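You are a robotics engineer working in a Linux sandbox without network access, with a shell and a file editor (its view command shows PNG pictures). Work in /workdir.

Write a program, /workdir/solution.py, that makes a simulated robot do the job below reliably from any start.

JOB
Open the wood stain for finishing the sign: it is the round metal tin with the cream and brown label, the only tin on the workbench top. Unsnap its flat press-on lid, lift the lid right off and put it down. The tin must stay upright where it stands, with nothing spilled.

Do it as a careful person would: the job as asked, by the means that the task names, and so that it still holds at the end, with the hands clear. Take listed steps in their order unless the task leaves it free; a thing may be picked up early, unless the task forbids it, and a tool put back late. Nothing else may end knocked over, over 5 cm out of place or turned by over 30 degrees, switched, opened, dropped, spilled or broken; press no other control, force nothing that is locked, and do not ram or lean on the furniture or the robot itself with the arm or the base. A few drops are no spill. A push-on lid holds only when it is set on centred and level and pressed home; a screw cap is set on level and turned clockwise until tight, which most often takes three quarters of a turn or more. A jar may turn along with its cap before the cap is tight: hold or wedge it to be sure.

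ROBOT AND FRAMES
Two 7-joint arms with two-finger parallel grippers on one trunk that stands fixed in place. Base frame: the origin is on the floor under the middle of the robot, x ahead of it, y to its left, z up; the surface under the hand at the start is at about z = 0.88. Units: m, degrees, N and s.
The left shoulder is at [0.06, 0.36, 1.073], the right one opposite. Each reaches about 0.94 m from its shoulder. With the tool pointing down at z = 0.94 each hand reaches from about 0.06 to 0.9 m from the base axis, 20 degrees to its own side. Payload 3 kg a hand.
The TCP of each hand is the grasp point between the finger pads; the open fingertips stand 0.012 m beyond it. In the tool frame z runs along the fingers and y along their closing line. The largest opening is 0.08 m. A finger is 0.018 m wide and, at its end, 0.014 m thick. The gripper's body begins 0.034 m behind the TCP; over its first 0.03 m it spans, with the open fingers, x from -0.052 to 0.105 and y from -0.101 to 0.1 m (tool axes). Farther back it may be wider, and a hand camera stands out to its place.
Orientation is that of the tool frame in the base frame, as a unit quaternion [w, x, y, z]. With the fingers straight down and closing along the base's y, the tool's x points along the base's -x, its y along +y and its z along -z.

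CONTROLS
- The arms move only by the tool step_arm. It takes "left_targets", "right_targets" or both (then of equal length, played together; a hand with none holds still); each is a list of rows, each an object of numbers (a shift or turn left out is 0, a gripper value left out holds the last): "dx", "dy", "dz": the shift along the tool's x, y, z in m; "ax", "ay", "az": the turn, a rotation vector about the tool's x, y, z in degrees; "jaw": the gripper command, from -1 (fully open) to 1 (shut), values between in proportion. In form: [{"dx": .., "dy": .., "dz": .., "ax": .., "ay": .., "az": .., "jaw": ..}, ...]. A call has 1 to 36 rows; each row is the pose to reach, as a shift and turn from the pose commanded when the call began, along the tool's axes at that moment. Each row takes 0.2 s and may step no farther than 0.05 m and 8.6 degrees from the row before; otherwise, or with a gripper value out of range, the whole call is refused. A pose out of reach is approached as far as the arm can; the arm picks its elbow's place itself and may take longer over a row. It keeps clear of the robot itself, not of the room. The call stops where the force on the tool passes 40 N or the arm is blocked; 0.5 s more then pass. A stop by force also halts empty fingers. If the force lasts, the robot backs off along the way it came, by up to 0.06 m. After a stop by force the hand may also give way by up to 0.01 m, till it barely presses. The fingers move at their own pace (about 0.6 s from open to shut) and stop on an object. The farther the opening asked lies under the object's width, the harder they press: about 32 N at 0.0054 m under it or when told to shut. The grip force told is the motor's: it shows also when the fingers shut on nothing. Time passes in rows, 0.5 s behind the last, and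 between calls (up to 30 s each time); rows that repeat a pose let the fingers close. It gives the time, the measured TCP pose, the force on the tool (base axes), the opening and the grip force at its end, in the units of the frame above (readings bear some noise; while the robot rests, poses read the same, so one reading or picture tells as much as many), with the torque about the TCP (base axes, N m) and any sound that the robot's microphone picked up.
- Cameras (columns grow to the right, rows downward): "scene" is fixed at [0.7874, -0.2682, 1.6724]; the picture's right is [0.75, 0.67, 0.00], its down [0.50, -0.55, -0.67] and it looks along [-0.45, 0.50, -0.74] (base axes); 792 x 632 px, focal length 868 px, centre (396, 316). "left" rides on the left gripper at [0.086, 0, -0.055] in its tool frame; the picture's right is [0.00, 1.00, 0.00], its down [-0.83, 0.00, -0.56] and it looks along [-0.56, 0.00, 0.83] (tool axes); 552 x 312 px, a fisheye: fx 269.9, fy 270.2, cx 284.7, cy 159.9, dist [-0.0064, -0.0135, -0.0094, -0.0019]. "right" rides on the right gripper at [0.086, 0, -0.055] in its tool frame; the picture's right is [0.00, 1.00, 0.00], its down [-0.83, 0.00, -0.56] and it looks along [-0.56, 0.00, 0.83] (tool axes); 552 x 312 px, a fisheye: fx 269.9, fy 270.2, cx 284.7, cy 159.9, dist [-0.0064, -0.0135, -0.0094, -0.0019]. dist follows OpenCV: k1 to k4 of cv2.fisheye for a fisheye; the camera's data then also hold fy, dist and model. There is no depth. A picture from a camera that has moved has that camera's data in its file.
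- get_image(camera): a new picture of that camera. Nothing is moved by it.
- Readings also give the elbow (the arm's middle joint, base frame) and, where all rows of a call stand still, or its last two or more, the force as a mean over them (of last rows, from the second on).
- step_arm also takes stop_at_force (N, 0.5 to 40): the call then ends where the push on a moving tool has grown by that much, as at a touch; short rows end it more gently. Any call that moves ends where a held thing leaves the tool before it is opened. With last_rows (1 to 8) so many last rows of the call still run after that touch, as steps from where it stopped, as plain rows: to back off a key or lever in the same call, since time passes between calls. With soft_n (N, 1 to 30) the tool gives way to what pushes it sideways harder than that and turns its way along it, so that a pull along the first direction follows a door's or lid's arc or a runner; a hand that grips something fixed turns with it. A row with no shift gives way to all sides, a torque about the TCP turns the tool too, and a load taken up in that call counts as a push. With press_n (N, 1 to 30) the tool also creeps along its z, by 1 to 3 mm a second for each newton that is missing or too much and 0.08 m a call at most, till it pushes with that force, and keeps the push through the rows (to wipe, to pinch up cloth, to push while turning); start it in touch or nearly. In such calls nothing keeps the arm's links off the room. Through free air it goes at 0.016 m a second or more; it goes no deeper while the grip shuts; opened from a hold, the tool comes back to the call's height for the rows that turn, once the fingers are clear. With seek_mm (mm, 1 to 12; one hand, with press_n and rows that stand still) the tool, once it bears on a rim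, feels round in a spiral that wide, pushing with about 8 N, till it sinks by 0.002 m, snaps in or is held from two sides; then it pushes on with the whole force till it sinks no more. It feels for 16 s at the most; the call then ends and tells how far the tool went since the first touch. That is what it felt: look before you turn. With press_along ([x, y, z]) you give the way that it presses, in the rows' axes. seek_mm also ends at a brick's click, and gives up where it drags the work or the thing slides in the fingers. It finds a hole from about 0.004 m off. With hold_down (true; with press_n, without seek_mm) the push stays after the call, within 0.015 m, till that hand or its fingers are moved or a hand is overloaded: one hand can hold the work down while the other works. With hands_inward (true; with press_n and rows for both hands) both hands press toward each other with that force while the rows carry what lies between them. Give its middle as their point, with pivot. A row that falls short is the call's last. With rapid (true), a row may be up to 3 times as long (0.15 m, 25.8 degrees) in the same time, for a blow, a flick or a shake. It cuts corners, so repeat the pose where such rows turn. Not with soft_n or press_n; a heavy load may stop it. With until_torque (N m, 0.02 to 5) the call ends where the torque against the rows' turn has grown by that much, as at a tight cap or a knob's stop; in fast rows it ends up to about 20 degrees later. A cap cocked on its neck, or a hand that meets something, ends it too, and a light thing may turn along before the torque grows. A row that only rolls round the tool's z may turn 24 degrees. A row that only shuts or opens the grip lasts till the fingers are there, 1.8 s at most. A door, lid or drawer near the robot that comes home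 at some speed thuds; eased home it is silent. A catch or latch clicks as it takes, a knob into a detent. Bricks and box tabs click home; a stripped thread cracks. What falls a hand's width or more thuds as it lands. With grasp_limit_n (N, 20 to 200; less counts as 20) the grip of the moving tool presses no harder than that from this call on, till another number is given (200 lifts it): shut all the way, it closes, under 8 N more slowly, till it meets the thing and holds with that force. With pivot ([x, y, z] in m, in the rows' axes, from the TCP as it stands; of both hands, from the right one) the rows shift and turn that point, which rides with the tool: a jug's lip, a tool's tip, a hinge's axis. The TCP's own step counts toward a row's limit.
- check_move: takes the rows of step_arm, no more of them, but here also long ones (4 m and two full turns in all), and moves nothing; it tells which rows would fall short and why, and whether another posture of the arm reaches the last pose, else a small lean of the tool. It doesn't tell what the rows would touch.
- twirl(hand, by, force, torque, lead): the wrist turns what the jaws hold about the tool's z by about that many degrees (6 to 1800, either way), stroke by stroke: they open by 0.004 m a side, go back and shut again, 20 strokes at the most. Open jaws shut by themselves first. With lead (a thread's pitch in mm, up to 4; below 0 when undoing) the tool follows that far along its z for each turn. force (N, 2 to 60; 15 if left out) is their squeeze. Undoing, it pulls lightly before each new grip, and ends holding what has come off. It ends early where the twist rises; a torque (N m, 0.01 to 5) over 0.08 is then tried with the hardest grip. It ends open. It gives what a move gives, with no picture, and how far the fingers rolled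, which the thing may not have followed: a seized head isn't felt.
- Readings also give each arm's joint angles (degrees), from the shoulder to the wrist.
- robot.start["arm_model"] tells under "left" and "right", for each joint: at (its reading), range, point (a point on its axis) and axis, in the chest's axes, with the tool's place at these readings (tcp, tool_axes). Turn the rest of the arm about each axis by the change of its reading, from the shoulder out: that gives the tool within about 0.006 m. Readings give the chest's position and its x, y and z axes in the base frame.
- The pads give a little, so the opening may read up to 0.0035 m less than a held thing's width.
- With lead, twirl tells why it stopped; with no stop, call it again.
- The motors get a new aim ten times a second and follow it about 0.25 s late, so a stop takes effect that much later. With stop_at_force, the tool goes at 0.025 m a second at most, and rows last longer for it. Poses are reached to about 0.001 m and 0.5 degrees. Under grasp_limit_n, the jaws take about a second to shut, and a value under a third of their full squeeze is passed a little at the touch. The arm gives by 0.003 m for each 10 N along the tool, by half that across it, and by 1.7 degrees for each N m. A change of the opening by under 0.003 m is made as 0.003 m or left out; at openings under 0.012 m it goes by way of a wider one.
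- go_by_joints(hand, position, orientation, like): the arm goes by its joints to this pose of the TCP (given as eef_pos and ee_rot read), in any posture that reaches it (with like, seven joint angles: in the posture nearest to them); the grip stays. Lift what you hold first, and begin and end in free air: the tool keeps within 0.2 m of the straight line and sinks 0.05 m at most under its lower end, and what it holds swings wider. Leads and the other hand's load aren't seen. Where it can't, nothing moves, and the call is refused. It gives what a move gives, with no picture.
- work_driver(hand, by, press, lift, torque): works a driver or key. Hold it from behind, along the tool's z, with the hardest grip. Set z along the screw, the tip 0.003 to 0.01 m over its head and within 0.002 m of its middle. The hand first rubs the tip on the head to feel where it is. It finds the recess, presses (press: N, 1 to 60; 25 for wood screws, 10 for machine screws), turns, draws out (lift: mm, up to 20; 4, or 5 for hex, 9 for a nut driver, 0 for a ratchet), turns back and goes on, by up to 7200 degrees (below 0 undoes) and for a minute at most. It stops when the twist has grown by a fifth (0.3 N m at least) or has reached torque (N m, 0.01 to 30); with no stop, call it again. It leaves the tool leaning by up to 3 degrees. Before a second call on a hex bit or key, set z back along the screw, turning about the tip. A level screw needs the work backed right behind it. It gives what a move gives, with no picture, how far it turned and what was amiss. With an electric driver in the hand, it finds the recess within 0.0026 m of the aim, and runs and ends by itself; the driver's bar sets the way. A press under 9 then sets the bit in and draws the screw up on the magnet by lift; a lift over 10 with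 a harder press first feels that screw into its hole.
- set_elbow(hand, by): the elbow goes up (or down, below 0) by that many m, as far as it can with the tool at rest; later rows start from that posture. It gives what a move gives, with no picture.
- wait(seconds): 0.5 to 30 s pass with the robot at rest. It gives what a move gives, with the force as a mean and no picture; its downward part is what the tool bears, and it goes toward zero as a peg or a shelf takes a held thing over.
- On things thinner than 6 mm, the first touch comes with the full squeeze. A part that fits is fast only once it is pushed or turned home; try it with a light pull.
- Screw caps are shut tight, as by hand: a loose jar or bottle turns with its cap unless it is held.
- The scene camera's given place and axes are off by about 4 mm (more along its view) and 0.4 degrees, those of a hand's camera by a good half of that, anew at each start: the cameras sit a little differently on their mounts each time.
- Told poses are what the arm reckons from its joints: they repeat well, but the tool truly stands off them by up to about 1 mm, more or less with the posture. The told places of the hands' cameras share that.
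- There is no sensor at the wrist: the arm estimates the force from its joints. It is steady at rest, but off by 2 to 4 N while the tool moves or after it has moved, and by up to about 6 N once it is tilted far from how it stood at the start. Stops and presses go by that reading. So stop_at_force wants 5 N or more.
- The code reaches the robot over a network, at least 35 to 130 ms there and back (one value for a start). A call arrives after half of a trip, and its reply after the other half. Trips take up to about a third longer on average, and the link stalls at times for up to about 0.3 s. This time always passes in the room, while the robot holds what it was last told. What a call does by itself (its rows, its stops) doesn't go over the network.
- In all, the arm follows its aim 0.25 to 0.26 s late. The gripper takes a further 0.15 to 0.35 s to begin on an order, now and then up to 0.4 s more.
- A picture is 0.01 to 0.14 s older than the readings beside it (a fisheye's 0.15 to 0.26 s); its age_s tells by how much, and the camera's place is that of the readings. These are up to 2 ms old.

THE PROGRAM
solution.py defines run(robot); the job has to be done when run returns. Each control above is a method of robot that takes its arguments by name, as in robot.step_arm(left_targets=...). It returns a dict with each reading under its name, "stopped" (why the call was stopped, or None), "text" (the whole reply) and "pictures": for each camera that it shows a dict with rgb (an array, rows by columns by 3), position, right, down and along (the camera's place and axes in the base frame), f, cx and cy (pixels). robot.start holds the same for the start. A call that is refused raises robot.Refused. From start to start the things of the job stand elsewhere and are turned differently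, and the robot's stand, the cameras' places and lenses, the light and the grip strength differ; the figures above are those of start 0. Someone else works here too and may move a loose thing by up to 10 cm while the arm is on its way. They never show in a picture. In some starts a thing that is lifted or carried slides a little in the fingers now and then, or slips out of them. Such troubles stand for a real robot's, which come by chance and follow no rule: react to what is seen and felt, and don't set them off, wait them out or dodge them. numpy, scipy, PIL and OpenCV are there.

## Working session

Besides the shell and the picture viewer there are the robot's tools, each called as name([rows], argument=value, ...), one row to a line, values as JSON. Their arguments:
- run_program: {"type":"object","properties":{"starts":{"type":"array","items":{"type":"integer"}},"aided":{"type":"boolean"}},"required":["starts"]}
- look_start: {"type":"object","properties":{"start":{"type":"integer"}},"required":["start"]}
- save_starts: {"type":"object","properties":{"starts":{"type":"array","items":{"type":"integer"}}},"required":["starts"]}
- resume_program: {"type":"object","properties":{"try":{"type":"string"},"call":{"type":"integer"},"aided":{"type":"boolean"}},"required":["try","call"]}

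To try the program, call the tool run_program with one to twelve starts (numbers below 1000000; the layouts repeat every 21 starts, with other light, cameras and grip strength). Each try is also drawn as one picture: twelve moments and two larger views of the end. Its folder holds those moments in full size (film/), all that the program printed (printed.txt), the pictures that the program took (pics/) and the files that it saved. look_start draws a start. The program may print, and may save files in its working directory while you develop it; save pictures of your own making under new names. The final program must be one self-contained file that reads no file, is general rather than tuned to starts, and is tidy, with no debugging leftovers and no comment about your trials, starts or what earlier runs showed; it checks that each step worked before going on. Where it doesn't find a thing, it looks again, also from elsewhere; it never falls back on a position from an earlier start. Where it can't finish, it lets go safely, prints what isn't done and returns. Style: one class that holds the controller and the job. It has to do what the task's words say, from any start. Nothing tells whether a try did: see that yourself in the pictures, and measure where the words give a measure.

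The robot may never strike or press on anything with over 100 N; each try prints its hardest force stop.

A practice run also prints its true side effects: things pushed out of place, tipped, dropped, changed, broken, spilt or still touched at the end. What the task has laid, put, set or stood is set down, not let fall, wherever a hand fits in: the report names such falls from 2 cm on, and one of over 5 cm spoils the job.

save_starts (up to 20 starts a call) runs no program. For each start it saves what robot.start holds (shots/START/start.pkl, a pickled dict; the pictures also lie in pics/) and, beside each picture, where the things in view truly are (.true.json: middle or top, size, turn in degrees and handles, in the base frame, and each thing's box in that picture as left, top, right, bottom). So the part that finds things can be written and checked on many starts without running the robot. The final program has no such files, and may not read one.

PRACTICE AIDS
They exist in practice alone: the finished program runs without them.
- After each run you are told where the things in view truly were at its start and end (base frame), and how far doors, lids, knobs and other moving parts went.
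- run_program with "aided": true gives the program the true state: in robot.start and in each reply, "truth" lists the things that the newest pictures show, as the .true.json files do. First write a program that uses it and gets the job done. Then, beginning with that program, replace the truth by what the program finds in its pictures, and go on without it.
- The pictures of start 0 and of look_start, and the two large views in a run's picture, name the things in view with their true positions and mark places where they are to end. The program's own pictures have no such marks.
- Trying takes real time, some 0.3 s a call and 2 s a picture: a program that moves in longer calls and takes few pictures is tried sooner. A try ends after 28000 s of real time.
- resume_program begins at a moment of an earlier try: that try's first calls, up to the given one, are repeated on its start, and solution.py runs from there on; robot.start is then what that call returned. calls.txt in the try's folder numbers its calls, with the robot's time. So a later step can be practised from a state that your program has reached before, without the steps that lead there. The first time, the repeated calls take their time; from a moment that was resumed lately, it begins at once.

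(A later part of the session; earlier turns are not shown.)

```bash
cd /workdir && wc -l my/sol.py my/sol_v7.py my/dbg.py && cat my/sol.py
```

```text
  644 my/sol.py
  620 my/sol_v7.py
   43 my/dbg.py
 1307 total
"""Open the tin of wood stain and lay its lid on the bench.

The lid is wider than a gripper opens, so the two hands work as one pair of tongs:
the shut fingertips come in from opposite sides as wedges, seat in the seam under the
lid, prise it up, keep it clamped between them and set it down on bare bench.
Lengths are in m, angles in degrees, forces in N.
"""
import cv2
import numpy as np
from scipy.spatial.transform import Rotation

HANDS = ("left", "right")
SIDE = {"left": 1, "right": -1}
UP = np.array([0.0, 0.0, 1.0])

# The robot.
SHOULDER = np.array([0.06, 0.36, 1.073])
ARM_LENGTH = 0.715       # from the shoulder to the wrist, nearly stretched
WRIST_BEHIND = 0.2104    # the wrist lies behind the TCP...
WRIST_ASIDE = 0.088      # ...and off the tool's axis, to any side
TIP_AHEAD = 0.012        # fingertip beyond the TCP
TIP_WIDTH = 0.017        # of the pad, along the tool's x
TIP_THICKNESS = 0.011    # of both pads together, where they bear
NOTCH = 0.0158           # from the fingertip back to where the lid's edge lodges
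WEDGE_PITCH = 58.0       # fingers below the level while prising
PROP_PITCH = 65.0        # a little steeper, so that the lid stays on the wedge
CARRY_PITCH = 75.0       # steeper, so that the cameras clear the bench
HEEL = TIP_WIDTH * np.cos(np.radians(WEDGE_PITCH))    # how far a wedge's heel lies below its tip
PROP = -0.0065           # where fingertips prop the tin's wall, from the top of the lid
HARDEST_SQUEEZE = 28.0

# The work.
BENCH_Z = 0.88
TIN_HEIGHT = 0.121       # with its lid
LID_Z = BENCH_Z + TIN_HEIGHT
TIN_RADIUS = 0.053
LID_RADIUS = 0.052
LID_THICKNESS = 0.0035
DOT_RADIUS = 0.0158      # the orange mark in the middle of the lid

# The plan of the bench on which things are looked for.
CELL = 0.0025
PLAN = np.stack(np.meshgrid(np.arange(0.25, 1.1, CELL), np.arange(-0.75, 0.75, CELL), indexing="ij"), -1)


class Unfinished(Exception):
    """The job can't be taken any further."""


class TinOpener:
    def __init__(self, robot):
        self.robot = robot
        self.reading = dict(robot.start)
        self.aim = {hand: self.pose(hand) for hand in HANDS}    # poses last commanded
        self.tongs = None                                       # state of the pair of hands
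        self.way_back = []                                      # its states that return a held lid to the tin
        self.tin = None                                         # middle of the tin's top
        self.top = LID_Z                                        # height of the shut lid, refined by touch
        self.z_error = {hand: 0.0 for hand in HANDS}            # of each arm, found by touch
        self.sight_error = np.zeros(3)                          # of the camera that aims
        self.unsnapped = False

    # ------------------------------------------------------------------ geometry

    @staticmethod
    def heading(degrees):
        return np.array([np.cos(np.radians(degrees)), np.sin(np.radians(degrees)), 0.0])

    @staticmethod
    def stretch(hand, position, rotation):
        """Least distance from the shoulder to the wrist with the tool at this pose."""
        arm = rotation.T @ (position - WRIST_BEHIND * rotation[:, 2] - SHOULDER * [1, SIDE[hand], 1])
        return np.hypot(np.hypot(arm[0], arm[1]) - WRIST_ASIDE, arm[2])

    def finger_pose(self, hand, point, bearing, pitch, back=0.0, lean=None):
        """Pose of a hand that stands towards `bearing`, camera outward, and has `point` on the upper
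        face of its shut fingers, `back` behind their tip. Within the plane of that face it leans
        towards the robot by `lean`, or else as little as brings it within the arm's reach."""
        if lean is None:
            lean = self.lean_needed(hand, point, bearing, pitch, back)
        out, p, a = self.heading(bearing), np.radians(pitch), np.radians(lean)
        face, slope = UP * np.cos(p) - out * np.sin(p), -UP * np.sin(p) - out * np.cos(p)
        ahead = SIDE[hand] * np.cross(face, slope)
        along = slope * np.cos(a) + ahead * np.sin(a)
        corner = TIP_THICKNESS / 2 * np.tan(a)    # a leaning tip leads with one corner
        tip = point + (back - corner) * along + (NOTCH - back) * np.sin(a) * ahead    # the notch stays in line
        return tip - TIP_AHEAD * along - TIP_WIDTH / 2 * face, np.column_stack([-face, np.cross(face, along), along])

    def lean_needed(self, hand, *place):
        leans = (40, 30, 20, 10, 0)
        return np.interp(ARM_LENGTH, [self.stretch(hand, *self.finger_pose(hand, *place, a)) for a in leans], leans)

    def tongs_poses(self, x, y, z, half, pitch, axis, back):
        """Both hands facing each other across (x, y, z), each `half` away from it, the pair turned by `axis`.
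        z, half and pitch are one value for both hands or one for each."""
        poses = {}
        for hand, height, radius, slope in np.broadcast(HANDS, z, half, pitch):
            bearing = axis + 90 * SIDE[hand]
            point = np.array([x, y, height + self.z_error[hand]]) + radius * self.heading(bearing)
            poses[str(hand)] = self.finger_pose(hand, point, bearing, slope, back)
        return poses

    @staticmethod
    def between(start, goal):
        """Even steps from one {hand: pose} to another, each short enough for a row."""
        shifts = {h: goal[h][0] - start[h][0] for h in goal}
        turns = {h: Rotation.from_matrix(start[h][1].T @ goal[h][1]).as_rotvec() for h in goal}
        count = 1 + int(max(max(np.linalg.norm(shifts[h]) / 0.04, np.degrees(np.linalg.norm(turns[h])) / 7.5)
                            for h in goal))
        return [{h: (start[h][0] + t * shifts[h], start[h][1] @ Rotation.from_rotvec(t * turns[h]).as_matrix())
                 for h in goal} for t in np.arange(1, count + 1) / count]

    # ------------------------------------------------------------------ arm control

    def note(self, reply):
        self.reading.update(reply)
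        heard = " ".join(line for line in reply["text"].splitlines() if line.startswith("heard"))
        if "pop" in heard or "snap" in heard:
            self.unsnapped = heard.rfind("pop") > heard.rfind("snap")
        return reply

    def pose(self, hand):
        w, x, y, z = self.reading[hand + "_ee_rot"]
        return np.array(self.reading[hand + "_eef_pos"], float), Rotation.from_quat([x, y, z, w]).as_matrix()

    def rows(self, path):
        """Arguments of step_arm or check_move for a list of {hand: pose}, with the fingers shut."""
        targets = {hand + "_targets": [] for hand in HANDS}
        for poses in path:
            for hand, (position, rotation) in poses.items():
                origin, axes = self.aim[hand]
                values = [*axes.T @ (position - origin), *Rotation.from_matrix(axes.T @ rotation).as_rotvec(True)]
                row = dict(zip(("dx", "dy", "dz", "ax", "ay", "az"), map(float, values)), jaw=1)
                targets[hand + "_targets"].append(row)
        return targets

    def reachable(self, *path):
        return "every row is in reach" in self.robot.check_move(**self.rows(path))["text"]

    def move(self, *goals):
        """Take both hands through a number of {hand: pose}; False if they didn't get there."""
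        path = [poses for start, goal in zip((self.aim, *goals), goals) for poses in self.between(start, goal)]
        for first in range(0, len(path), 36):
            part = path[first:first + 36]
            strain = {hand: self.aim[hand][0] - self.pose(hand)[0] for hand in HANDS}
            reply = self.note(self.robot.step_arm(**self.rows(part)))
            if reply["stopped"] or "out of reach" in reply["text"]:
                kept = 0 if reply["stopped"] else 1    # arms that only fell short still squeeze as before
                self.aim = {h: (self.pose(h)[0] + kept * strain[h], self.pose(h)[1]) for h in HANDS}
                return False
            self.aim = part[-1]
        return True

    def place_tongs(self, **state):
        self.tongs = {"pitch": WEDGE_PITCH, "axis": 0.0, "back": 0.0, **state}
        return self.move(self.tongs_poses(**self.tongs))

    def tongs_path(self, count, ease=False, **change):
        """Poses that change the state of the pair in `count` rows, with the hands in step."""
        old, new = self.tongs, {**self.tongs, **change}
        times = np.arange(1, count + 1) / count
        if ease:
            times = (1 - np.cos(np.pi * times)) / 2
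        return [self.tongs_poses(**{k: old[k] + t * (new[k] - old[k]) for k in old}) for t in [*times, 1.0]]

    def shift_tongs(self, count, ease=False, **change):
        path = self.tongs_path(count, ease, **change)
        self.tongs = {**self.tongs, **change}
        return self.move(*path)

    def settle_tongs(self):
        """In free air, take out what the hands miss their poses by."""
        self.aim = {hand: self.pose(hand) for hand in HANDS}
        return self.shift_tongs(1)

    def misses(self):
        """How far each hand stands off the pose that the state of the pair asks for."""
        asked = self.tongs_poses(**self.tongs)
        return np.array([self.pose(hand)[0] - asked[hand][0] for hand in HANDS])

    def feel_tongs(self):
        """Measured half opening, height of each hand and squeeze of the pair."""
        miss, across = self.misses(), self.heading(self.tongs["axis"] + 90)
        force = np.subtract(self.reading["left_ft_force"], self.reading["right_ft_force"])
        half = np.mean(self.tongs["half"]) + (miss[0] - miss[1]) @ across / 2
        return half, self.tongs["z"] + miss[:, 2], force @ across / 2

    def holding(self):
        half, _, squeeze = self.feel_tongs()
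        return half - np.mean(self.tongs["half"]) > 0.0015 and squeeze > 4

    # ------------------------------------------------------------------ seeing

    def picture(self, camera):
        return self.note(self.robot.get_image(camera=camera))["pictures"][camera]

    @staticmethod
    def sample(picture, points, z):
        """Colours at a grid of (x, y) points at height z, and which of them are in view."""
        rays = np.dstack([points, np.full(points.shape[:2], z)]) - picture["position"]
        x, y, depth = (rays @ np.array(picture[axis]) for axis in ("right", "down", "along"))
        if "fish" in str(picture.get("model")):
            radius = np.hypot(x, y) + 1e-12
            angle = np.arctan2(radius, depth)
            scale = angle * np.polyval([*picture["dist"][::-1], 1], angle ** 2) / radius
            seen = angle < 1.0
        else:
            scale, seen = 1 / np.maximum(depth, 1e-3), depth > 0.01
        u = picture["cx"] + picture["f"] * x * scale
        v = picture["cy"] + picture.get("fy", picture["f"]) * y * scale
        rows, columns = picture["rgb"].shape[:2]
        seen &= (u >= 0) & (u <= columns - 1) & (v >= 0) & (v <= rows - 1)
        colours = cv2.remap(picture["rgb"].astype(np.float32), u.astype(np.float32), v.astype(np.float32),
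                            cv2.INTER_LINEAR)
        return colours, seen

    @staticmethod
    def warmth(colours):
        return (colours[..., 0] - colours[..., 2]) / (colours[..., 0] + colours[..., 2] + 30)

    def fit_dot(self, picture, guess, z):
        """Middle of the lid's round orange mark near `guess`, or None if there is no such mark."""
        angles = np.radians(np.arange(0, 360, 10))
        basis = np.column_stack([np.cos(angles), np.sin(angles), np.ones_like(angles)])
        radii = np.linspace(0.004, 0.028, 49)
        middle = np.array(guess, float)
        for _ in range(4):
            colours, seen = self.sample(picture, middle + basis[:, None, :2] * radii[:, None], z)
            inner = np.median(colours[:, :8], axis=(0, 1))
            outer = np.median(colours[:, -10:], axis=1)
            good = seen.all(1) & (self.warmth(inner) - self.warmth(outer) > 0.08)
            if good.sum() < 24:
                return None
            contrast = inner - outer
            share = np.einsum("ijk,ik->ij", colours - outer[:, None], contrast)
            share /= (contrast ** 2).sum(1, keepdims=True) + 1e-6
            edge = radii[0] + (radii[1] - radii[0]) * (np.clip(3 * share - 1, 0, 1).sum(1) - 0.5)
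            used = good
            for _ in range(3):
                circle = np.linalg.lstsq(basis[used], edge[used], rcond=None)[0]
                miss = np.abs(basis @ circle - edge)
                used = good & (miss <= max(0.0006, np.percentile(miss[good], 75)))
            middle += circle[:2]
        if np.mean(good & (miss < 0.001)) < 0.7 or abs(circle[2] - DOT_RADIUS) > 0.002:
            return None
        return np.append(middle, z)

    def find_lid(self, picture, z):
        """Middle of the lid if the picture shows it lying level at height z, else None."""
        colours, seen = self.sample(picture, PLAN, z)
        warmth = cv2.GaussianBlur(self.warmth(colours), (0, 0), 1.2)

        def ring(image, radius, count):
            return [np.roll(image, np.round(self.heading(a)[:2] * radius / CELL).astype(int), (0, 1))
                    for a in np.arange(count) * 360 / count]

        inner = np.min(ring(np.where(seen, warmth, 0), 0.008, 8), axis=0)
        outer = np.sort(ring(np.where(seen, warmth, 1), 0.027, 12), axis=0)
        score = inner - outer[-2] - 0.5 * np.abs(outer[6])
        for _ in range(5):
            best = PLAN[np.unravel_index(np.argmax(score), score.shape)]
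            if score.max() < 0.05:
                break
            middle = self.fit_dot(picture, best, z)
            if middle is not None:
                return middle
            score[np.linalg.norm(PLAN - best, axis=-1) < 0.025] = -1
        return None

    @staticmethod
    def disc(radius):
        size = 2 * round(radius / CELL) + 1
        return cv2.getStructuringElement(cv2.MORPH_ELLIPSE, (size, size))

    def bench_view(self, picture):
        """One picture laid onto the bench: log colours relative to the bare wood, cells
        that are plainly something else, cells that are pale (paper, or only glare), cells seen."""
        bench = self.top - TIN_HEIGHT
        colours, seen = self.sample(picture, PLAN, bench + 0.003)
        eye = np.array(picture["position"])
        height = eye[2] - bench
        seen &= np.linalg.norm(PLAN - eye[:2], axis=-1) < 2.2 * height
        for rise in np.linspace(0, TIN_HEIGHT, 12):
            spread = height / max(height - rise, 0.02)
            shadow = eye[:2] + (self.tin[:2] - eye[:2]) * spread
            seen &= np.linalg.norm(PLAN - shadow, axis=-1) > (TIN_RADIUS + 0.009) * spread
        seen = cv2.erode(seen.astype(np.uint8), self.disc(0.005)) > 0
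        log = np.log(cv2.GaussianBlur(colours, (0, 0), 0.8) + 8)
        wood = seen & (log[..., 0] - log[..., 2] > 0.15) & (colours[..., 1] < 235)
        if wood.sum() < 500:
            return log * 0, seen & False, seen | True, seen & False
        wood &= log.mean(-1) > np.percentile(log.mean(-1)[wood], 95) - 0.45
< truncated lines 298-348 >
                    + 2 * lack(least(room, places[:, None] + tips @ basis), 0.012) + (axis / 60) ** 2
                    + (np.maximum(places[:, 0] - 0.6, 0) / 0.07) ** 2
                    + np.linalg.norm(places - self.tin[:2], axis=1) / 0.3)
            usable = (to_tin > 0.025) & (stretch < 0.775)
            ranked += [(c, *place, axis) for c, place in zip(cost[usable], places[usable])]
        return [spot[1:] for spot in sorted(ranked)]

    def stain_shows(self):
        """Whether the left camera sees the brown stain, not the grey lid, where the tin's mouth should be."""
        offsets = np.stack(np.meshgrid(*[np.linspace(-0.025, 0.025, 11)] * 2), -1)
        colours, seen = self.sample(self.picture("left"), self.tin[:2] + offsets, self.top - LID_THICKNESS)
        return np.mean(seen & (self.warmth(colours) > 0.24)) > 0.5

    # ------------------------------------------------------------------ finding the work

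    def overlook(self, left_y, right_y, x=0.48):
        """Both hands high above the bench's near side, pointing down; their two pictures."""
        down = np.diag([-1.0, 1.0, -1.0])
        poses = {hand: (np.array([x, y, LID_Z + 0.21]), down) for hand, y in zip(HANDS, (left_y, right_y))}
        self.move(poses, poses)
        return [self.picture(hand) for hand in HANDS]

    def search_lid(self, z):
        """Look for the lid at height z, from several places."""
        for view in ((0.2, -0.2, 0.48), (0.35, 0.05, 0.6), (-0.05, -0.35, 0.6)):
            for picture in self.overlook(*view) + [self.picture("scene")]:
                lid = self.find_lid(picture, z)
                if lid is not None:
                    return lid
        return None

    def find_tin(self):
        for camera in ("scene", *HANDS):
            self.tin = self.find_lid(self.robot.start["pictures"][camera], LID_Z)
            if self.tin is not None:
                return
        self.tin = self.search_lid(LID_Z)
        if self.tin is None:
            raise Unfinished("the tin wasn't found")

    def lean_at_tin(self):
        """How far the hands must lean to reach the lid's edge; 0 unless the tin stands far out."""
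        return max(self.lean_needed(hand, self.tin + LID_RADIUS * self.heading(90 * SIDE[hand]), 90 * SIDE[hand],
                                    WEDGE_PITCH, 0.0) for hand in HANDS)

    def hover(self, bearing=90):
        """Both hands above the tin, with the left camera looking at it from `bearing`."""
        poses = {hand: self.finger_pose(hand, self.tin + 0.12 * UP + 0.06 * self.heading(side), side, WEDGE_PITCH,
                                        lean=12 + 1.3 * self.lean_at_tin())
                 for hand, side in zip(HANDS, (bearing, -90))}
        self.move(poses, poses, poses)

    def sight_lid(self, bearing=90):
        self.hover(bearing)
        return self.find_lid(self.picture("left"), LID_Z)

    def calibrate_sight(self):
        """Look at the lid from two sides: the camera's error turns with the hand, the lid doesn't."""
        bearings = (140, 90)
        first, second = (Rotation.from_euler("z", b, degrees=True).as_matrix() for b in bearings)
        for _ in range(5):
            sights = [self.sight_lid(bearing) for bearing in bearings]
            if sights[0] is None or sights[1] is None:
                found = self.search_lid(LID_Z)
                self.tin = self.tin if found is None else found
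                continue
            error = np.append(np.linalg.solve((first - second)[:2, :2], (sights[0] - sights[1])[:2]), 0)
            if np.linalg.norm(error) < 0.02 and np.linalg.norm(sights[1] - self.tin) < 0.03:
                self.sight_error = second @ error
                self.tin = sights[1] - self.sight_error
                return
            self.tin = sights[1]
        raise Unfinished("the tin's place couldn't be made sure of")

    def touch_lid(self):
        """Rest both fingertips on the shut lid to learn its height as each arm reckons it."""
        self.place_tongs(x=self.tin[0], y=self.tin[1], z=self.top + HEEL + 0.03, half=0.031)
        self.shift_tongs(5, z=self.top + HEEL + 0.004)
        self.settle_tongs()
        for depth in np.arange(0.002, 0.0125, 0.0015):
            self.shift_tongs(2, z=self.top + HEEL - depth)
            heights = self.feel_tongs()[1]
            borne = heights - self.tongs["z"]
            if borne.min() > 0.002 or borne.max() > 0.006:
                break
        self.shift_tongs(4, z=self.top + 0.05, half=0.05)
        if borne.min() <= 0.002 or np.ptp(borne) > 0.004:
            return False
        self.top = heights.mean() - HEEL
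        self.z_error = {h: self.z_error[h] + z - heights.mean() for h, z in zip(HANDS, heights)}
        return True

    def survey_bench(self):
        """A map of the bench that has a place for the lid."""
        for x in (0.48, 0.58):
            bench = self.map_bench(self.overlook(0.35, 0.07, x) + self.overlook(-0.07, -0.35, x))
            if self.rank_spots(*bench):
                return bench
        raise Unfinished("no free place for the lid was found")

    def locate_lid(self):
        """The exact place of the lid on the tin, following the tin if it has been moved."""
        for _ in range(4):
            lid = self.sight_lid()
            if lid is None:
                lid = self.search_lid(LID_Z)
                if lid is None:
                    break
            else:
                lid -= self.sight_error
                if np.linalg.norm(lid - self.tin) < 0.025:
                    self.tin = self.tin if self.unsnapped else lid    # a loose lid may lie off centre
                    return lid
            self.tin = lid
        raise Unfinished("the lid isn't seen on the tin, and it hasn't been set down")

    # ------------------------------------------------------------------ the job

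    def close_in(self, half):
        self.settle_tongs()
        self.shift_tongs(round((self.tongs["half"] - half) / 0.0015), half=half)

    def straddle(self, x, clear, **state):
        """Lower the fingertips on both sides of the tin to just under its rim; False if they meet something."""
        return (self.place_tongs(x=x, y=self.tin[1], z=self.top + 0.02, half=clear + 0.01, **state)
                and self.shift_tongs(6, z=self.top - 0.0075, half=clear)
                and self.feel_tongs()[1].max() < self.top - 0.005)

    def feel_wall(self, axis, clear):
        """Close lightly on the tin along this axis, centre the pair on it and part again; the radius felt."""
        self.shift_tongs(1 + round(abs(axis - self.tongs["axis"]) / 5), axis=axis)
        self.close_in(TIN_RADIUS - 0.0035)
        radius, across = self.feel_tongs()[0], self.heading(axis + 90)
        dx, dy, _ = across * (self.misses().mean(0) @ across)
        self.shift_tongs(3, x=self.tongs["x"] + dx, y=self.tongs["y"] + dy, half=clear)
        return radius

    def refit_lid(self, lid):
        """Centre a lid that has fallen back and press it home: lying loose, it leaves no seam for the wedges."""
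        clear = TIN_RADIUS + 0.008 + np.linalg.norm(lid - self.tin)
        if self.straddle(self.tin[0], clear, pitch=CARRY_PITCH):
            for axis in (0,) if self.lean_at_tin() else (0, 40, -40, 40, 0):
                self.feel_wall(axis, clear)
            self.tin[:2] = self.tongs["x"], self.tongs["y"]
            self.shift_tongs(4, z=self.top + 0.03)
            self.shift_tongs(6, half=0.012, pitch=WEDGE_PITCH)
            self.shift_tongs(10, z=self.top + HEEL - 0.008)
        self.shift_tongs(4, z=self.top + 0.05)

    @staticmethod
    def roles(hand, wedge, prop):
        """Values for (left, right) when `hand` is the wedge and the other one the prop."""
        return np.array([wedge, prop])[::SIDE[hand]]

    def set_wedge(self, count, hand, height, **change):
        """Shift the pair so that the wedge stands so high over the shut lid, and the prop at its place."""
        return self.shift_tongs(count, z=self.top + self.roles(hand, height, PROP), **change)

    def wedge_axes(self, hand):
        """Axes of the pair along which this hand reaches the lid's edge without leaning."""
        if not self.lean_at_tin():
            return 0.0, -np.copysign(11, self.tin[1])
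        for axis in SIDE[hand] * np.arange(3.0, 40.0, 3.0):
            bearing = axis + 90 * SIDE[hand]
            if not self.lean_needed(hand, self.tin + LID_RADIUS * self.heading(bearing), bearing, WEDGE_PITCH, 0.0):
                break
        return axis,

    def seat_wedge(self, lid, hand):
        """Set this hand's fingertips into the seam under the lid and prop the tin's wall with the other's."""
        clear = TIN_RADIUS + 0.007 + abs(lid[1] - self.tin[1])
        if not self.straddle(lid[0], clear, pitch=self.roles(hand, WEDGE_PITCH, PROP_PITCH)):
            return False
        # The tin isn't quite round, and the fingers are steadiest where it is narrowest.
        radius, axis = min((self.feel_wall(axis, clear), axis) for axis in self.wedge_axes(hand))
        if abs(radius - TIN_RADIUS) > 0.004:
            return False
        self.set_wedge(4, hand, -0.003, axis=axis)
        self.close_in(LID_RADIUS - 0.0025)
        self.set_wedge(2, hand, -0.005)
        self.set_wedge(2, hand, -0.0047, half=LID_RADIUS - 0.005)
        return self.feel_tongs()[1].max() < self.top - 0.0028 or self.wedged()

    def wedged(self):
        return self.unsnapped or self.feel_tongs()[0] < LID_RADIUS - 0.003

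    def drive_wedge(self, hand):
        """Squeeze, and if need be work the wedge to and fro, till the lid gives."""
        went, axis = True, self.tongs["axis"]
        for overlap in np.arange(0.006, 0.025, 0.002):
            if went and not self.wedged() and self.feel_tongs()[2] < HARDEST_SQUEEZE:
                went = self.set_wedge(1, hand, -0.004, half=LID_RADIUS - overlap)
        for twist in (5, -5, 5, 0):
            if went and not self.wedged():
                went = self.shift_tongs(4, axis=axis + twist)
        return self.wedged()

    def clamp_lid(self, hand):
        """Follow through over the rim, pushing the lid up onto the propping fingers; True if it is felt between them."""
        self.set_wedge(8, hand, 0.003, half=LID_RADIUS - self.roles(hand, 0.019, 0.007))
        return self.holding()

    def lift_lid(self):
        """True if the lid comes up between the hands and leaves the tin open."""
        below = {**self.tongs, "z": self.top + 0.003}
        self.shift_tongs(10, ease=True, z=self.top + 0.05, x=self.tongs["x"] - 0.007 * self.lean_at_tin())
        held, uncovered = self.holding(), self.stain_shows()
        self.way_back = [below] if held or uncovered else []
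        return held and uncovered

    def set_down(self, spots):
        """Carry the lid to the best of the spots that will do; True once it is let go there."""
        carry = np.radians(CARRY_PITCH)
        self.way_back.append(self.tongs)
        half, high = LID_RADIUS - 0.006, self.top + 0.063
        low = self.top - TIN_HEIGHT + NOTCH * np.sin(carry) + TIP_WIDTH * np.cos(carry)
        for _ in range(12):
            if not spots:
                break
            x, y, axis = spots[0]
            over = dict(x=x, y=y, z=high, half=half, pitch=CARRY_PITCH, axis=axis, back=NOTCH)
            will_do = self.reachable(*self.tongs_path(12, **over), self.tongs_poses(**{**over, "z": low}))
            if will_do:
                self.carry(over)
                if not self.holding():
                    return False
                will_do = self.reachable(*self.tongs_path(12, ease=True, z=low))    # from the posture now taken
            if not will_do:
                spots = [s for s in spots if s[2] != axis or np.hypot(s[0] - x, s[1] - y) > 0.025]
                continue
            if self.lower_lid(low):
                self.way_back = []
                self.shift_tongs(3, z=low - 0.0005, half=LID_RADIUS - 0.001)
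                self.shift_tongs(18, half=LID_RADIUS + 0.006)    # the lid slides down the fingers
                self.shift_tongs(3, z=low + 0.003, half=LID_RADIUS + 0.011)
                self.shift_tongs(8, z=high)
                return True
            self.shift_tongs(12, ease=True, z=high)
            spots = [s for s in spots if np.hypot(s[0] - x, s[1] - y) > 0.05]
        raise Unfinished("the lid couldn't be put down anywhere")

    def carry(self, state):
        way = np.linalg.norm([state[k] - self.tongs[k] for k in "xyz"]) + abs(state["axis"] - self.tongs["axis"]) / 250
        return self.shift_tongs(int(way / 0.016) + 6, ease=True, **state)

    def lower_lid(self, z):
        """Take the lid down to the bench; False if something is felt in the way."""
        for count, gap in ((12, 0.02), (3, 0.01), (3, 0.001)):
            went = self.shift_tongs(count, ease=count > 3, z=z + gap)
            if not went or self.feel_tongs()[1].mean() - self.tongs["z"] > 0.003:
                return False
        return True

    def let_go(self):
        """Bring the hands back down to the tin if they may have the lid, then part and raise them."""
        while self.way_back:
            self.carry(self.way_back.pop())
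        if np.mean(self.tongs["half"]) < LID_RADIUS:
            self.shift_tongs(14, half=LID_RADIUS + 0.008)
        self.shift_tongs(4, z=self.top + 0.06, half=LID_RADIUS + 0.02)

    def check_result(self):
        z = self.top - TIN_HEIGHT + LID_THICKNESS
        lid_lies = (any(self.find_lid(self.picture(hand), z) is not None for hand in HANDS)
                    or self.search_lid(z) is not None)
        self.hover()
        if not lid_lies:
            raise Unfinished("the lid isn't seen lying on the bench")
        if not self.stain_shows():
            raise Unfinished("the open tin isn't seen in its place")

    def open_tin(self):
        self.find_tin()
        for _ in range(3):
            self.calibrate_sight()
            if self.touch_lid():
                break
        else:
            raise Unfinished("the lid couldn't be felt")
        bench = self.survey_bench()
        for hand in 3 * (HANDS if self.tin[1] > 0 else HANDS[::-1]):
            if self.unsnapped:
                self.refit_lid(self.locate_lid())
            if (self.seat_wedge(self.locate_lid(), hand) and self.drive_wedge(hand) and self.clamp_lid(hand)
                    and self.lift_lid() and self.set_down(self.rank_spots(*bench))):
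                return self.check_result()
            self.let_go()
        raise Unfinished("the lid couldn't be lifted off")

    def run(self):
        try:
            self.open_tin()
            print("Done: the tin stands open and its lid lies on the bench.")
        except (Unfinished, self.robot.Refused) as reason:
            print("Not done:", reason)
            if self.way_back:
                self.let_go()


def run(robot):
    TinOpener(robot).run()
```

```bash
cd /workdir && cat my/dbg.py; cat my/k.sh
```

```text
# ---- practice instrumentation
np.set_printoptions(precision=1, suppress=True, linewidth=200)
_T={}
_say=print
def _log(*a):
    with open('log.txt','a') as f: _say(*a,file=f)
def print(*a): _say(*a); _log('K',*a)
def _wrap(name,after):
    f=getattr(TinOpener,name)
    def g(self,*a,**k):
        r=f(self,*a,**k); after(self,r,a,k); return r
    setattr(TinOpener,name,g)
def _note(s,r,a,k):
    t=r.get('truth') or []
    if isinstance(t,dict): t=t.get('things',[])
    for x in t: _T[x['name']]=x
    if r.get('stopped'): _log('STOP',r['stopped'][:80])
    for l in r['text'].splitlines():
        if not l.startswith(('time','left_','right_','chest')) and 'pictures' not in r or 'short' in l or 'heard' in l: _log('   txt',l[:200])
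_wrap('note',_note)
def _err(p): return (np.array(p[:2])-_T['lid']['centre'][:2])*1000 if 'lid' in _T and p is not None else ''
def _lid():
    if 'lid' not in _T: return ''
    l=_T['lid']; t=_T.get('wood stain tin',l); return f"lid-tin {np.round((np.array(l['centre'])-t['centre'])*1000-[0,0,61])} tilt {l['tilt']} tin {t['centre'][:2]}"
_wrap('calibrate_sight',lambda s,r,a,k:_log('K cal',_err(s.tin),'lean%.0f'%s.lean_at_tin()) if s.lean_at_tin() else _log('cal',_err(s.tin),'bias',s.sight_error[:2]*1000))
_wrap('locate_lid',lambda s,r,a,k:(_log('K loc',_err(r),_lid() if s.unsnapped else (_T.get('wood stain tin') or {}).get('turn',''))))
_wrap('touch_lid',lambda s,r,a,k:_log('K touch',r,'%.1f'%(s.top*1000)))
_wrap('seat_wedge',lambda s,r,a,k:_log('K seat',r,s.tongs['axis']))
_wrap('drive_wedge',lambda s,r,a,k:_log('K drive',r,'P' if s.unsnapped else '','o%.0f'%(52-s.tongs['half']*1000)))
_wrap('clamp_lid',lambda s,r,a,k:_log('K clamp',r,'h%.1f H%.0f'%(s.feel_tongs()[0]*1000,s.feel_tongs()[2])))
_wrap('lift_lid',lambda s,r,a,k:_log('K lift',r,_lid()))
_wrap('set_down',lambda s,r,a,k:_log('K down',r,np.array([s.tongs[q] for q in 'xy'])*1000,s.tongs['axis']))
def _st(s,r,a,k):
    h,z,H=s.feel_tongs(); _log('  cmd h%.1f z%s a%.0f | h%.1f z%s H%.0f %s'%(np.mean(s.tongs['half'])*1000,np.round((s.tongs['z']-s.top)*1000,1),s.tongs['axis'],h*1000,(z-s.top)*1000,H,'P' if s.unsnapped else ''))
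_wrap('shift_tongs',_st)
def _spots(s,r,a,k):
    bare,tall=a; v=np.zeros(bare.shape+(3,),np.uint8); v[bare]=200; v[tall]=(0,0,255)
    if r: cv2.circle(v,tuple(int(q) for q in ((np.array(r[0][:2])-PLAN[0,0])/CELL)[::-1]),21,(0,160,0),1)
    cv2.imwrite('map.png',v[::-1,::-1])
_wrap('rank_spots',_spots)
_wrap('feel_wall',lambda s,r,a,k:_log('W r%.0f=%.1f'%(a[0],r*1000)))
#!/bin/bash
# key lines of the last batch
n=${2:-$(ls runs | sort | tail -1 | cut -d_ -f1)}
for d in $(ls -d runs/${n}_* | sort -V); do echo -n "${d#runs/}: "; grep -h -E "${1:-^K|STOP}" $(find $d -name log.txt) | sed 's/^K //' | tr '\n' ';'; echo; done
```

```bash
cd /workdir && sed -n 290,352p my/sol.py
```

```text
        if wood.sum() < 500:
            return log * 0, seen & False, seen | True, seen & False
        wood &= log.mean(-1) > np.percentile(log.mean(-1)[wood], 95) - 0.45
        log -= np.median(log[wood], axis=0)
        light, red = log.mean(-1), log[..., 0] - log[..., 1]
        yellow = cv2.GaussianBlur(log[..., 1] - log[..., 2], (0, 0), 1)
        lines = cv2.morphologyEx(log[..., 1], cv2.MORPH_BLACKHAT, self.disc(0.0125))
        marked = ((yellow > 0.095) | (red > 0.1) | (lines > 0.18) | (np.hypot(*np.gradient(light)) > 0.07)
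                  | (light < -0.55) | ((yellow < -0.1) & (light < -0.15)))
        return log, marked & seen, (yellow < -0.14) | ~seen, seen

    def map_bench(self, pictures):
        """Cells of bare bench, and cells where something tall may stand."""
        log, marked, pale, seen = map(np.array, zip(*map(self.bench_view, pictures)))
        busy = cv2.morphologyEx((marked.any(0) | pale.all(0)).astype(np.uint8), cv2.MORPH_CLOSE, self.disc(0.005))
        regions = cv2.connectedComponents(1 - busy, connectivity=4)[1]
        woody = (busy == 0) & (seen & (np.abs(log).max(-1) < 0.15)).any(0)
        if not woody.any():
            return woody, woody
        bare = regions == np.argmax(np.bincount(regions[woody]))
        outline = cv2.convexHull(cv2.findNonZero(bare.astype(np.uint8)))
        dark = (seen & (log.min(-1) < -0.5)).any(0) & (cv2.fillConvexPoly(busy * 0, outline, 1) > 0)
        spread = np.where(seen[..., None], log, -9).max(0) - np.where(seen[..., None], log, 9).min(0)
        shifting = (spread.max(-1) > 0.35) | (seen.sum(0) < 2)
        tall = cv2.morphologyEx((dark & shifting).astype(np.uint8), cv2.MORPH_OPEN, self.disc(0.0075))
        return bare, (cv2.dilate(tall, self.disc(0.035)) > 0) & dark

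    def rank_spots(self, bare, tall):
        """Places (x, y, axis of the pair) where the lid and both hands fit, best first."""
        room, headroom = (cv2.distanceTransform(m.astype(np.uint8), cv2.DIST_L2, 5) * CELL for m in (bare, ~tall))

        def least(field, points):
            cells = np.clip(np.round((points - PLAN[0, 0]) / CELL).astype(int), 0, np.array(field.shape) - 1)
            return field[cells[..., 0], cells[..., 1]].min(1)

        def lack(have, want):
            return np.maximum(1 - have / want, 0) ** 2

        # Outlines of the hands and of the fingertips, along and across the pair's axis.
        hand = [(r, t) for r in np.linspace(0.02, 0.125, 5) for t in np.linspace(-0.1, 0.1, 9)]
        hand += [(r, t) for r in (0.145, 0.17, 0.19) for t in (-0.035, 0, 0.035)]
        hands = np.vstack([hand, np.negative(hand)])
        tips = np.array([(r, t) for r in (-0.075, 0.075) for t in (-0.014, 0.014)])

        fits = room[::2, ::2] > LID_RADIUS - 0.004
        places, margin = PLAN[::2, ::2][fits], room[::2, ::2][fits] - LID_RADIUS
        ranked = []
        for axis in range(-60, 61, 15):
            basis = np.array([self.heading(axis + 90)[:2], self.heading(axis)[:2]])
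            outline = places[:, None] + hands @ basis
            to_tin = np.linalg.norm(outline - self.tin[:2], axis=-1).min(1) - TIN_RADIUS
            stretch = np.max([np.linalg.norm(places + SIDE[h] * 0.115 * basis[0] - SHOULDER[:2] * [1, SIDE[h]], axis=1)
                              for h in HANDS], axis=0)
            cost = (4 * lack(margin, 0.025) + 10 * lack(least(headroom, outline), 0.035) + 8 * lack(to_tin, 0.05)
                    + 2 * lack(least(room, places[:, None] + tips @ basis), 0.012) + (axis / 60) ** 2
                    + (np.maximum(places[:, 0] - 0.6, 0) / 0.07) ** 2
                    + np.linalg.norm(places - self.tin[:2], axis=1) / 0.3)
            usable = (to_tin > 0.025) & (stretch < 0.775)
            ranked += [(c, *place, axis) for c, place in zip(cost[usable], places[usable])]
        return [spot[1:] for spot in sorted(ranked)]

    def stain_shows(self):
        """Whether the left camera sees the brown stain, not the grey lid, where the tin's mouth should be."""
```

```bash
cd /workdir && diff my/sol_v7.py my/sol.py
```

```text
25a26
> PROP_PITCH = 65.0        # a little steeper, so that the lid stays on the wedge
27a29
> PROP = -0.0065           # where fingertips prop the tin's wall, from the top of the lid
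79,84c81,87
<         out, p = self.heading(bearing), np.radians(pitch)
<         face = -out * np.sin(p) + UP * np.cos(p)
<         along = Rotation.from_rotvec(face * lean * SIDE[hand], degrees=True).apply(-out * np.cos(p) - UP * np.sin(p))
<         corner = TIP_THICKNESS / 2 * np.tan(np.radians(lean))    # a leaning tip leads with one corner
<         position = point + (back - TIP_AHEAD - corner) * along - TIP_WIDTH / 2 * face
<         return position, np.column_stack([-face, np.cross(face, along), along])
---
>         out, p, a = self.heading(bearing), np.radians(pitch), np.radians(lean)
>         face, slope = UP * np.cos(p) - out * np.sin(p), -UP * np.sin(p) - out * np.cos(p)
>         ahead = SIDE[hand] * np.cross(face, slope)
>         along = slope * np.cos(a) + ahead * np.sin(a)
>         corner = TIP_THICKNESS / 2 * np.tan(a)    # a leaning tip leads with one corner
>         tip = point + (back - corner) * along + (NOTCH - back) * np.sin(a) * ahead    # the notch stays in line
>         return tip - TIP_AHEAD * along - TIP_WIDTH / 2 * face, np.column_stack([-face, np.cross(face, along), along])
87c90
<         leans = (30, 20, 10, 0)
---
>         leans = (40, 30, 20, 10, 0)
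90,91c93,95
<     def tongs_poses(self, x, y, z, half, pitch=WEDGE_PITCH, axis=0.0, back=0.0):
<         """Both hands facing each other across (x, y, z), each `half` away from it."""
---
>     def tongs_poses(self, x, y, z, half, pitch, axis, back):
>         """Both hands facing each other across (x, y, z), each `half` away from it, the pair turned by `axis`.
>         z, half and pitch are one value for both hands or one for each."""
93c97
<         for hand in HANDS:
---
>         for hand, height, radius, slope in np.broadcast(HANDS, z, half, pitch):
95,96c99,100
<             point = np.array([x, y, z + self.z_error[hand]]) + half * self.heading(bearing)
<             poses[hand] = self.finger_pose(hand, point, bearing, pitch, back)
---
>             point = np.array([x, y, height + self.z_error[hand]]) + radius * self.heading(bearing)
>             poses[str(hand)] = self.finger_pose(hand, point, bearing, slope, back)
181c185,186
<         return self.tongs["half"] + (miss[0] - miss[1]) @ across / 2, self.tongs["z"] + miss[:, 2], force @ across / 2
---
>         half = np.mean(self.tongs["half"]) + (miss[0] - miss[1]) @ across / 2
>         return half, self.tongs["z"] + miss[:, 2], force @ across / 2
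185c190
<         return half - self.tongs["half"] > 0.0015 and squeeze > 4
---
>         return half - np.mean(self.tongs["half"]) > 0.0015 and squeeze > 4
488,490c493,513
<     def seat_wedges(self, lid):
<         """Bring the fingertips into the seam between lid and tin; True if both are felt to sit there."""
<         top, lean = self.top, self.lean_at_tin()
---
>     @staticmethod
>     def roles(hand, wedge, prop):
>         """Values for (left, right) when `hand` is the wedge and the other one the prop."""
>         return np.array([wedge, prop])[::SIDE[hand]]
> 
>     def set_wedge(self, count, hand, height, **change):
>         """Shift the pair so that the wedge stands so high over the shut lid, and the prop at its place."""
>         return self.shift_tongs(count, z=self.top + self.roles(hand, height, PROP), **change)
> 
>     def wedge_axes(self, hand):
>         """Axes of the pair along which this hand reaches the lid's edge without leaning."""
>         if not self.lean_at_tin():
>             return 0.0, -np.copysign(11, self.tin[1])
>         for axis in SIDE[hand] * np.arange(3.0, 40.0, 3.0):
>             bearing = axis + 90 * SIDE[hand]
>             if not self.lean_needed(hand, self.tin + LID_RADIUS * self.heading(bearing), bearing, WEDGE_PITCH, 0.0):
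>                 break
>         return axis,
> 
>     def seat_wedge(self, lid, hand):
>         """Set this hand's fingertips into the seam under the lid and prop the tin's wall with the other's."""
492c515
<         if not self.straddle(lid[0] + 0.0002 * lean, clear):
---
>         if not self.straddle(lid[0], clear, pitch=self.roles(hand, WEDGE_PITCH, PROP_PITCH)):
494,496c517,518
<         # The tin isn't quite round, and the wedges are steadiest where it is narrowest.
<         axes = (0.0,) if lean else (0.0, -np.copysign(11, self.tin[1]))
<         radius, axis = min((self.feel_wall(axis, clear), axis) for axis in axes)
---
>         # The tin isn't quite round, and the fingers are steadiest where it is narrowest.
>         radius, axis = min((self.feel_wall(axis, clear), axis) for axis in self.wedge_axes(hand))
499c521
<         self.shift_tongs(4, z=top - 0.003, axis=axis)
---
>         self.set_wedge(4, hand, -0.003, axis=axis)
501,503c523,525
<         self.shift_tongs(2, z=top - 0.005)
<         self.shift_tongs(2, z=top - 0.0047, half=LID_RADIUS - 0.005)
<         return self.feel_tongs()[1].max() < top - 0.002 or self.wedged()
---
>         self.set_wedge(2, hand, -0.005)
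>         self.set_wedge(2, hand, -0.0047, half=LID_RADIUS - 0.005)
>         return self.feel_tongs()[1].max() < self.top - 0.0028 or self.wedged()
506c528
<         return self.feel_tongs()[0] < LID_RADIUS - 0.0025
---
>         return self.unsnapped or self.feel_tongs()[0] < LID_RADIUS - 0.003
508,510c530,532
<     def drive_wedges(self):
<         """Squeeze, and if need be work the wedges to and fro, till the lid rides up on them."""
<         z = self.top - 0.004 - 0.0003 * self.lean_at_tin()
---
>     def drive_wedge(self, hand):
>         """Squeeze, and if need be work the wedge to and fro, till the lid gives."""
>         went, axis = True, self.tongs["axis"]
512,515c534,535
<             went = self.shift_tongs(1, z=z, half=LID_RADIUS - overlap)
<             if not went or self.wedged() or self.feel_tongs()[2] > HARDEST_SQUEEZE:
<                 break
<         axis = self.tongs["axis"]
---
>             if went and not self.wedged() and self.feel_tongs()[2] < HARDEST_SQUEEZE:
>                 went = self.set_wedge(1, hand, -0.004, half=LID_RADIUS - overlap)
519d538
<         self.shift_tongs(3, z=self.top - 0.002, half=LID_RADIUS - 0.014)
521a541,545
>     def clamp_lid(self, hand):
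>         """Follow through over the rim, pushing the lid up onto the propping fingers; True if it is felt between them."""
>         self.set_wedge(8, hand, 0.003, half=LID_RADIUS - self.roles(hand, 0.019, 0.007))
>         return self.holding()
> 
524,525c548,549
<         below = {**self.tongs, "z": self.top - 0.001}
<         self.shift_tongs(10, ease=True, z=self.top + 0.05, x=self.tongs["x"] - 0.0055 * self.lean_at_tin())
---
>         below = {**self.tongs, "z": self.top + 0.003}
>         self.shift_tongs(10, ease=True, z=self.top + 0.05, x=self.tongs["x"] - 0.007 * self.lean_at_tin())
532c556
<         wedge, carry = np.radians(WEDGE_PITCH), np.radians(CARRY_PITCH)
---
>         carry = np.radians(CARRY_PITCH)
534c558
<         half, high = self.tongs["half"] + NOTCH * np.cos(wedge), self.tongs["z"] + NOTCH * np.sin(wedge)
---
>         half, high = LID_RADIUS - 0.006, self.top + 0.063
577c601
<         if self.tongs["half"] < LID_RADIUS:
---
>         if np.mean(self.tongs["half"]) < LID_RADIUS:
600c624
<         for _ in range(6):
---
>         for hand in 3 * (HANDS if self.tin[1] > 0 else HANDS[::-1]):
603,604c627,628
<             if (self.seat_wedges(self.locate_lid()) and self.drive_wedges() and self.lift_lid()
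<                     and self.set_down(self.rank_spots(*bench))):
---
>             if (self.seat_wedge(self.locate_lid(), hand) and self.drive_wedge(hand) and self.clamp_lid(hand)
>                     and self.lift_lid() and self.set_down(self.rank_spots(*bench))):
```

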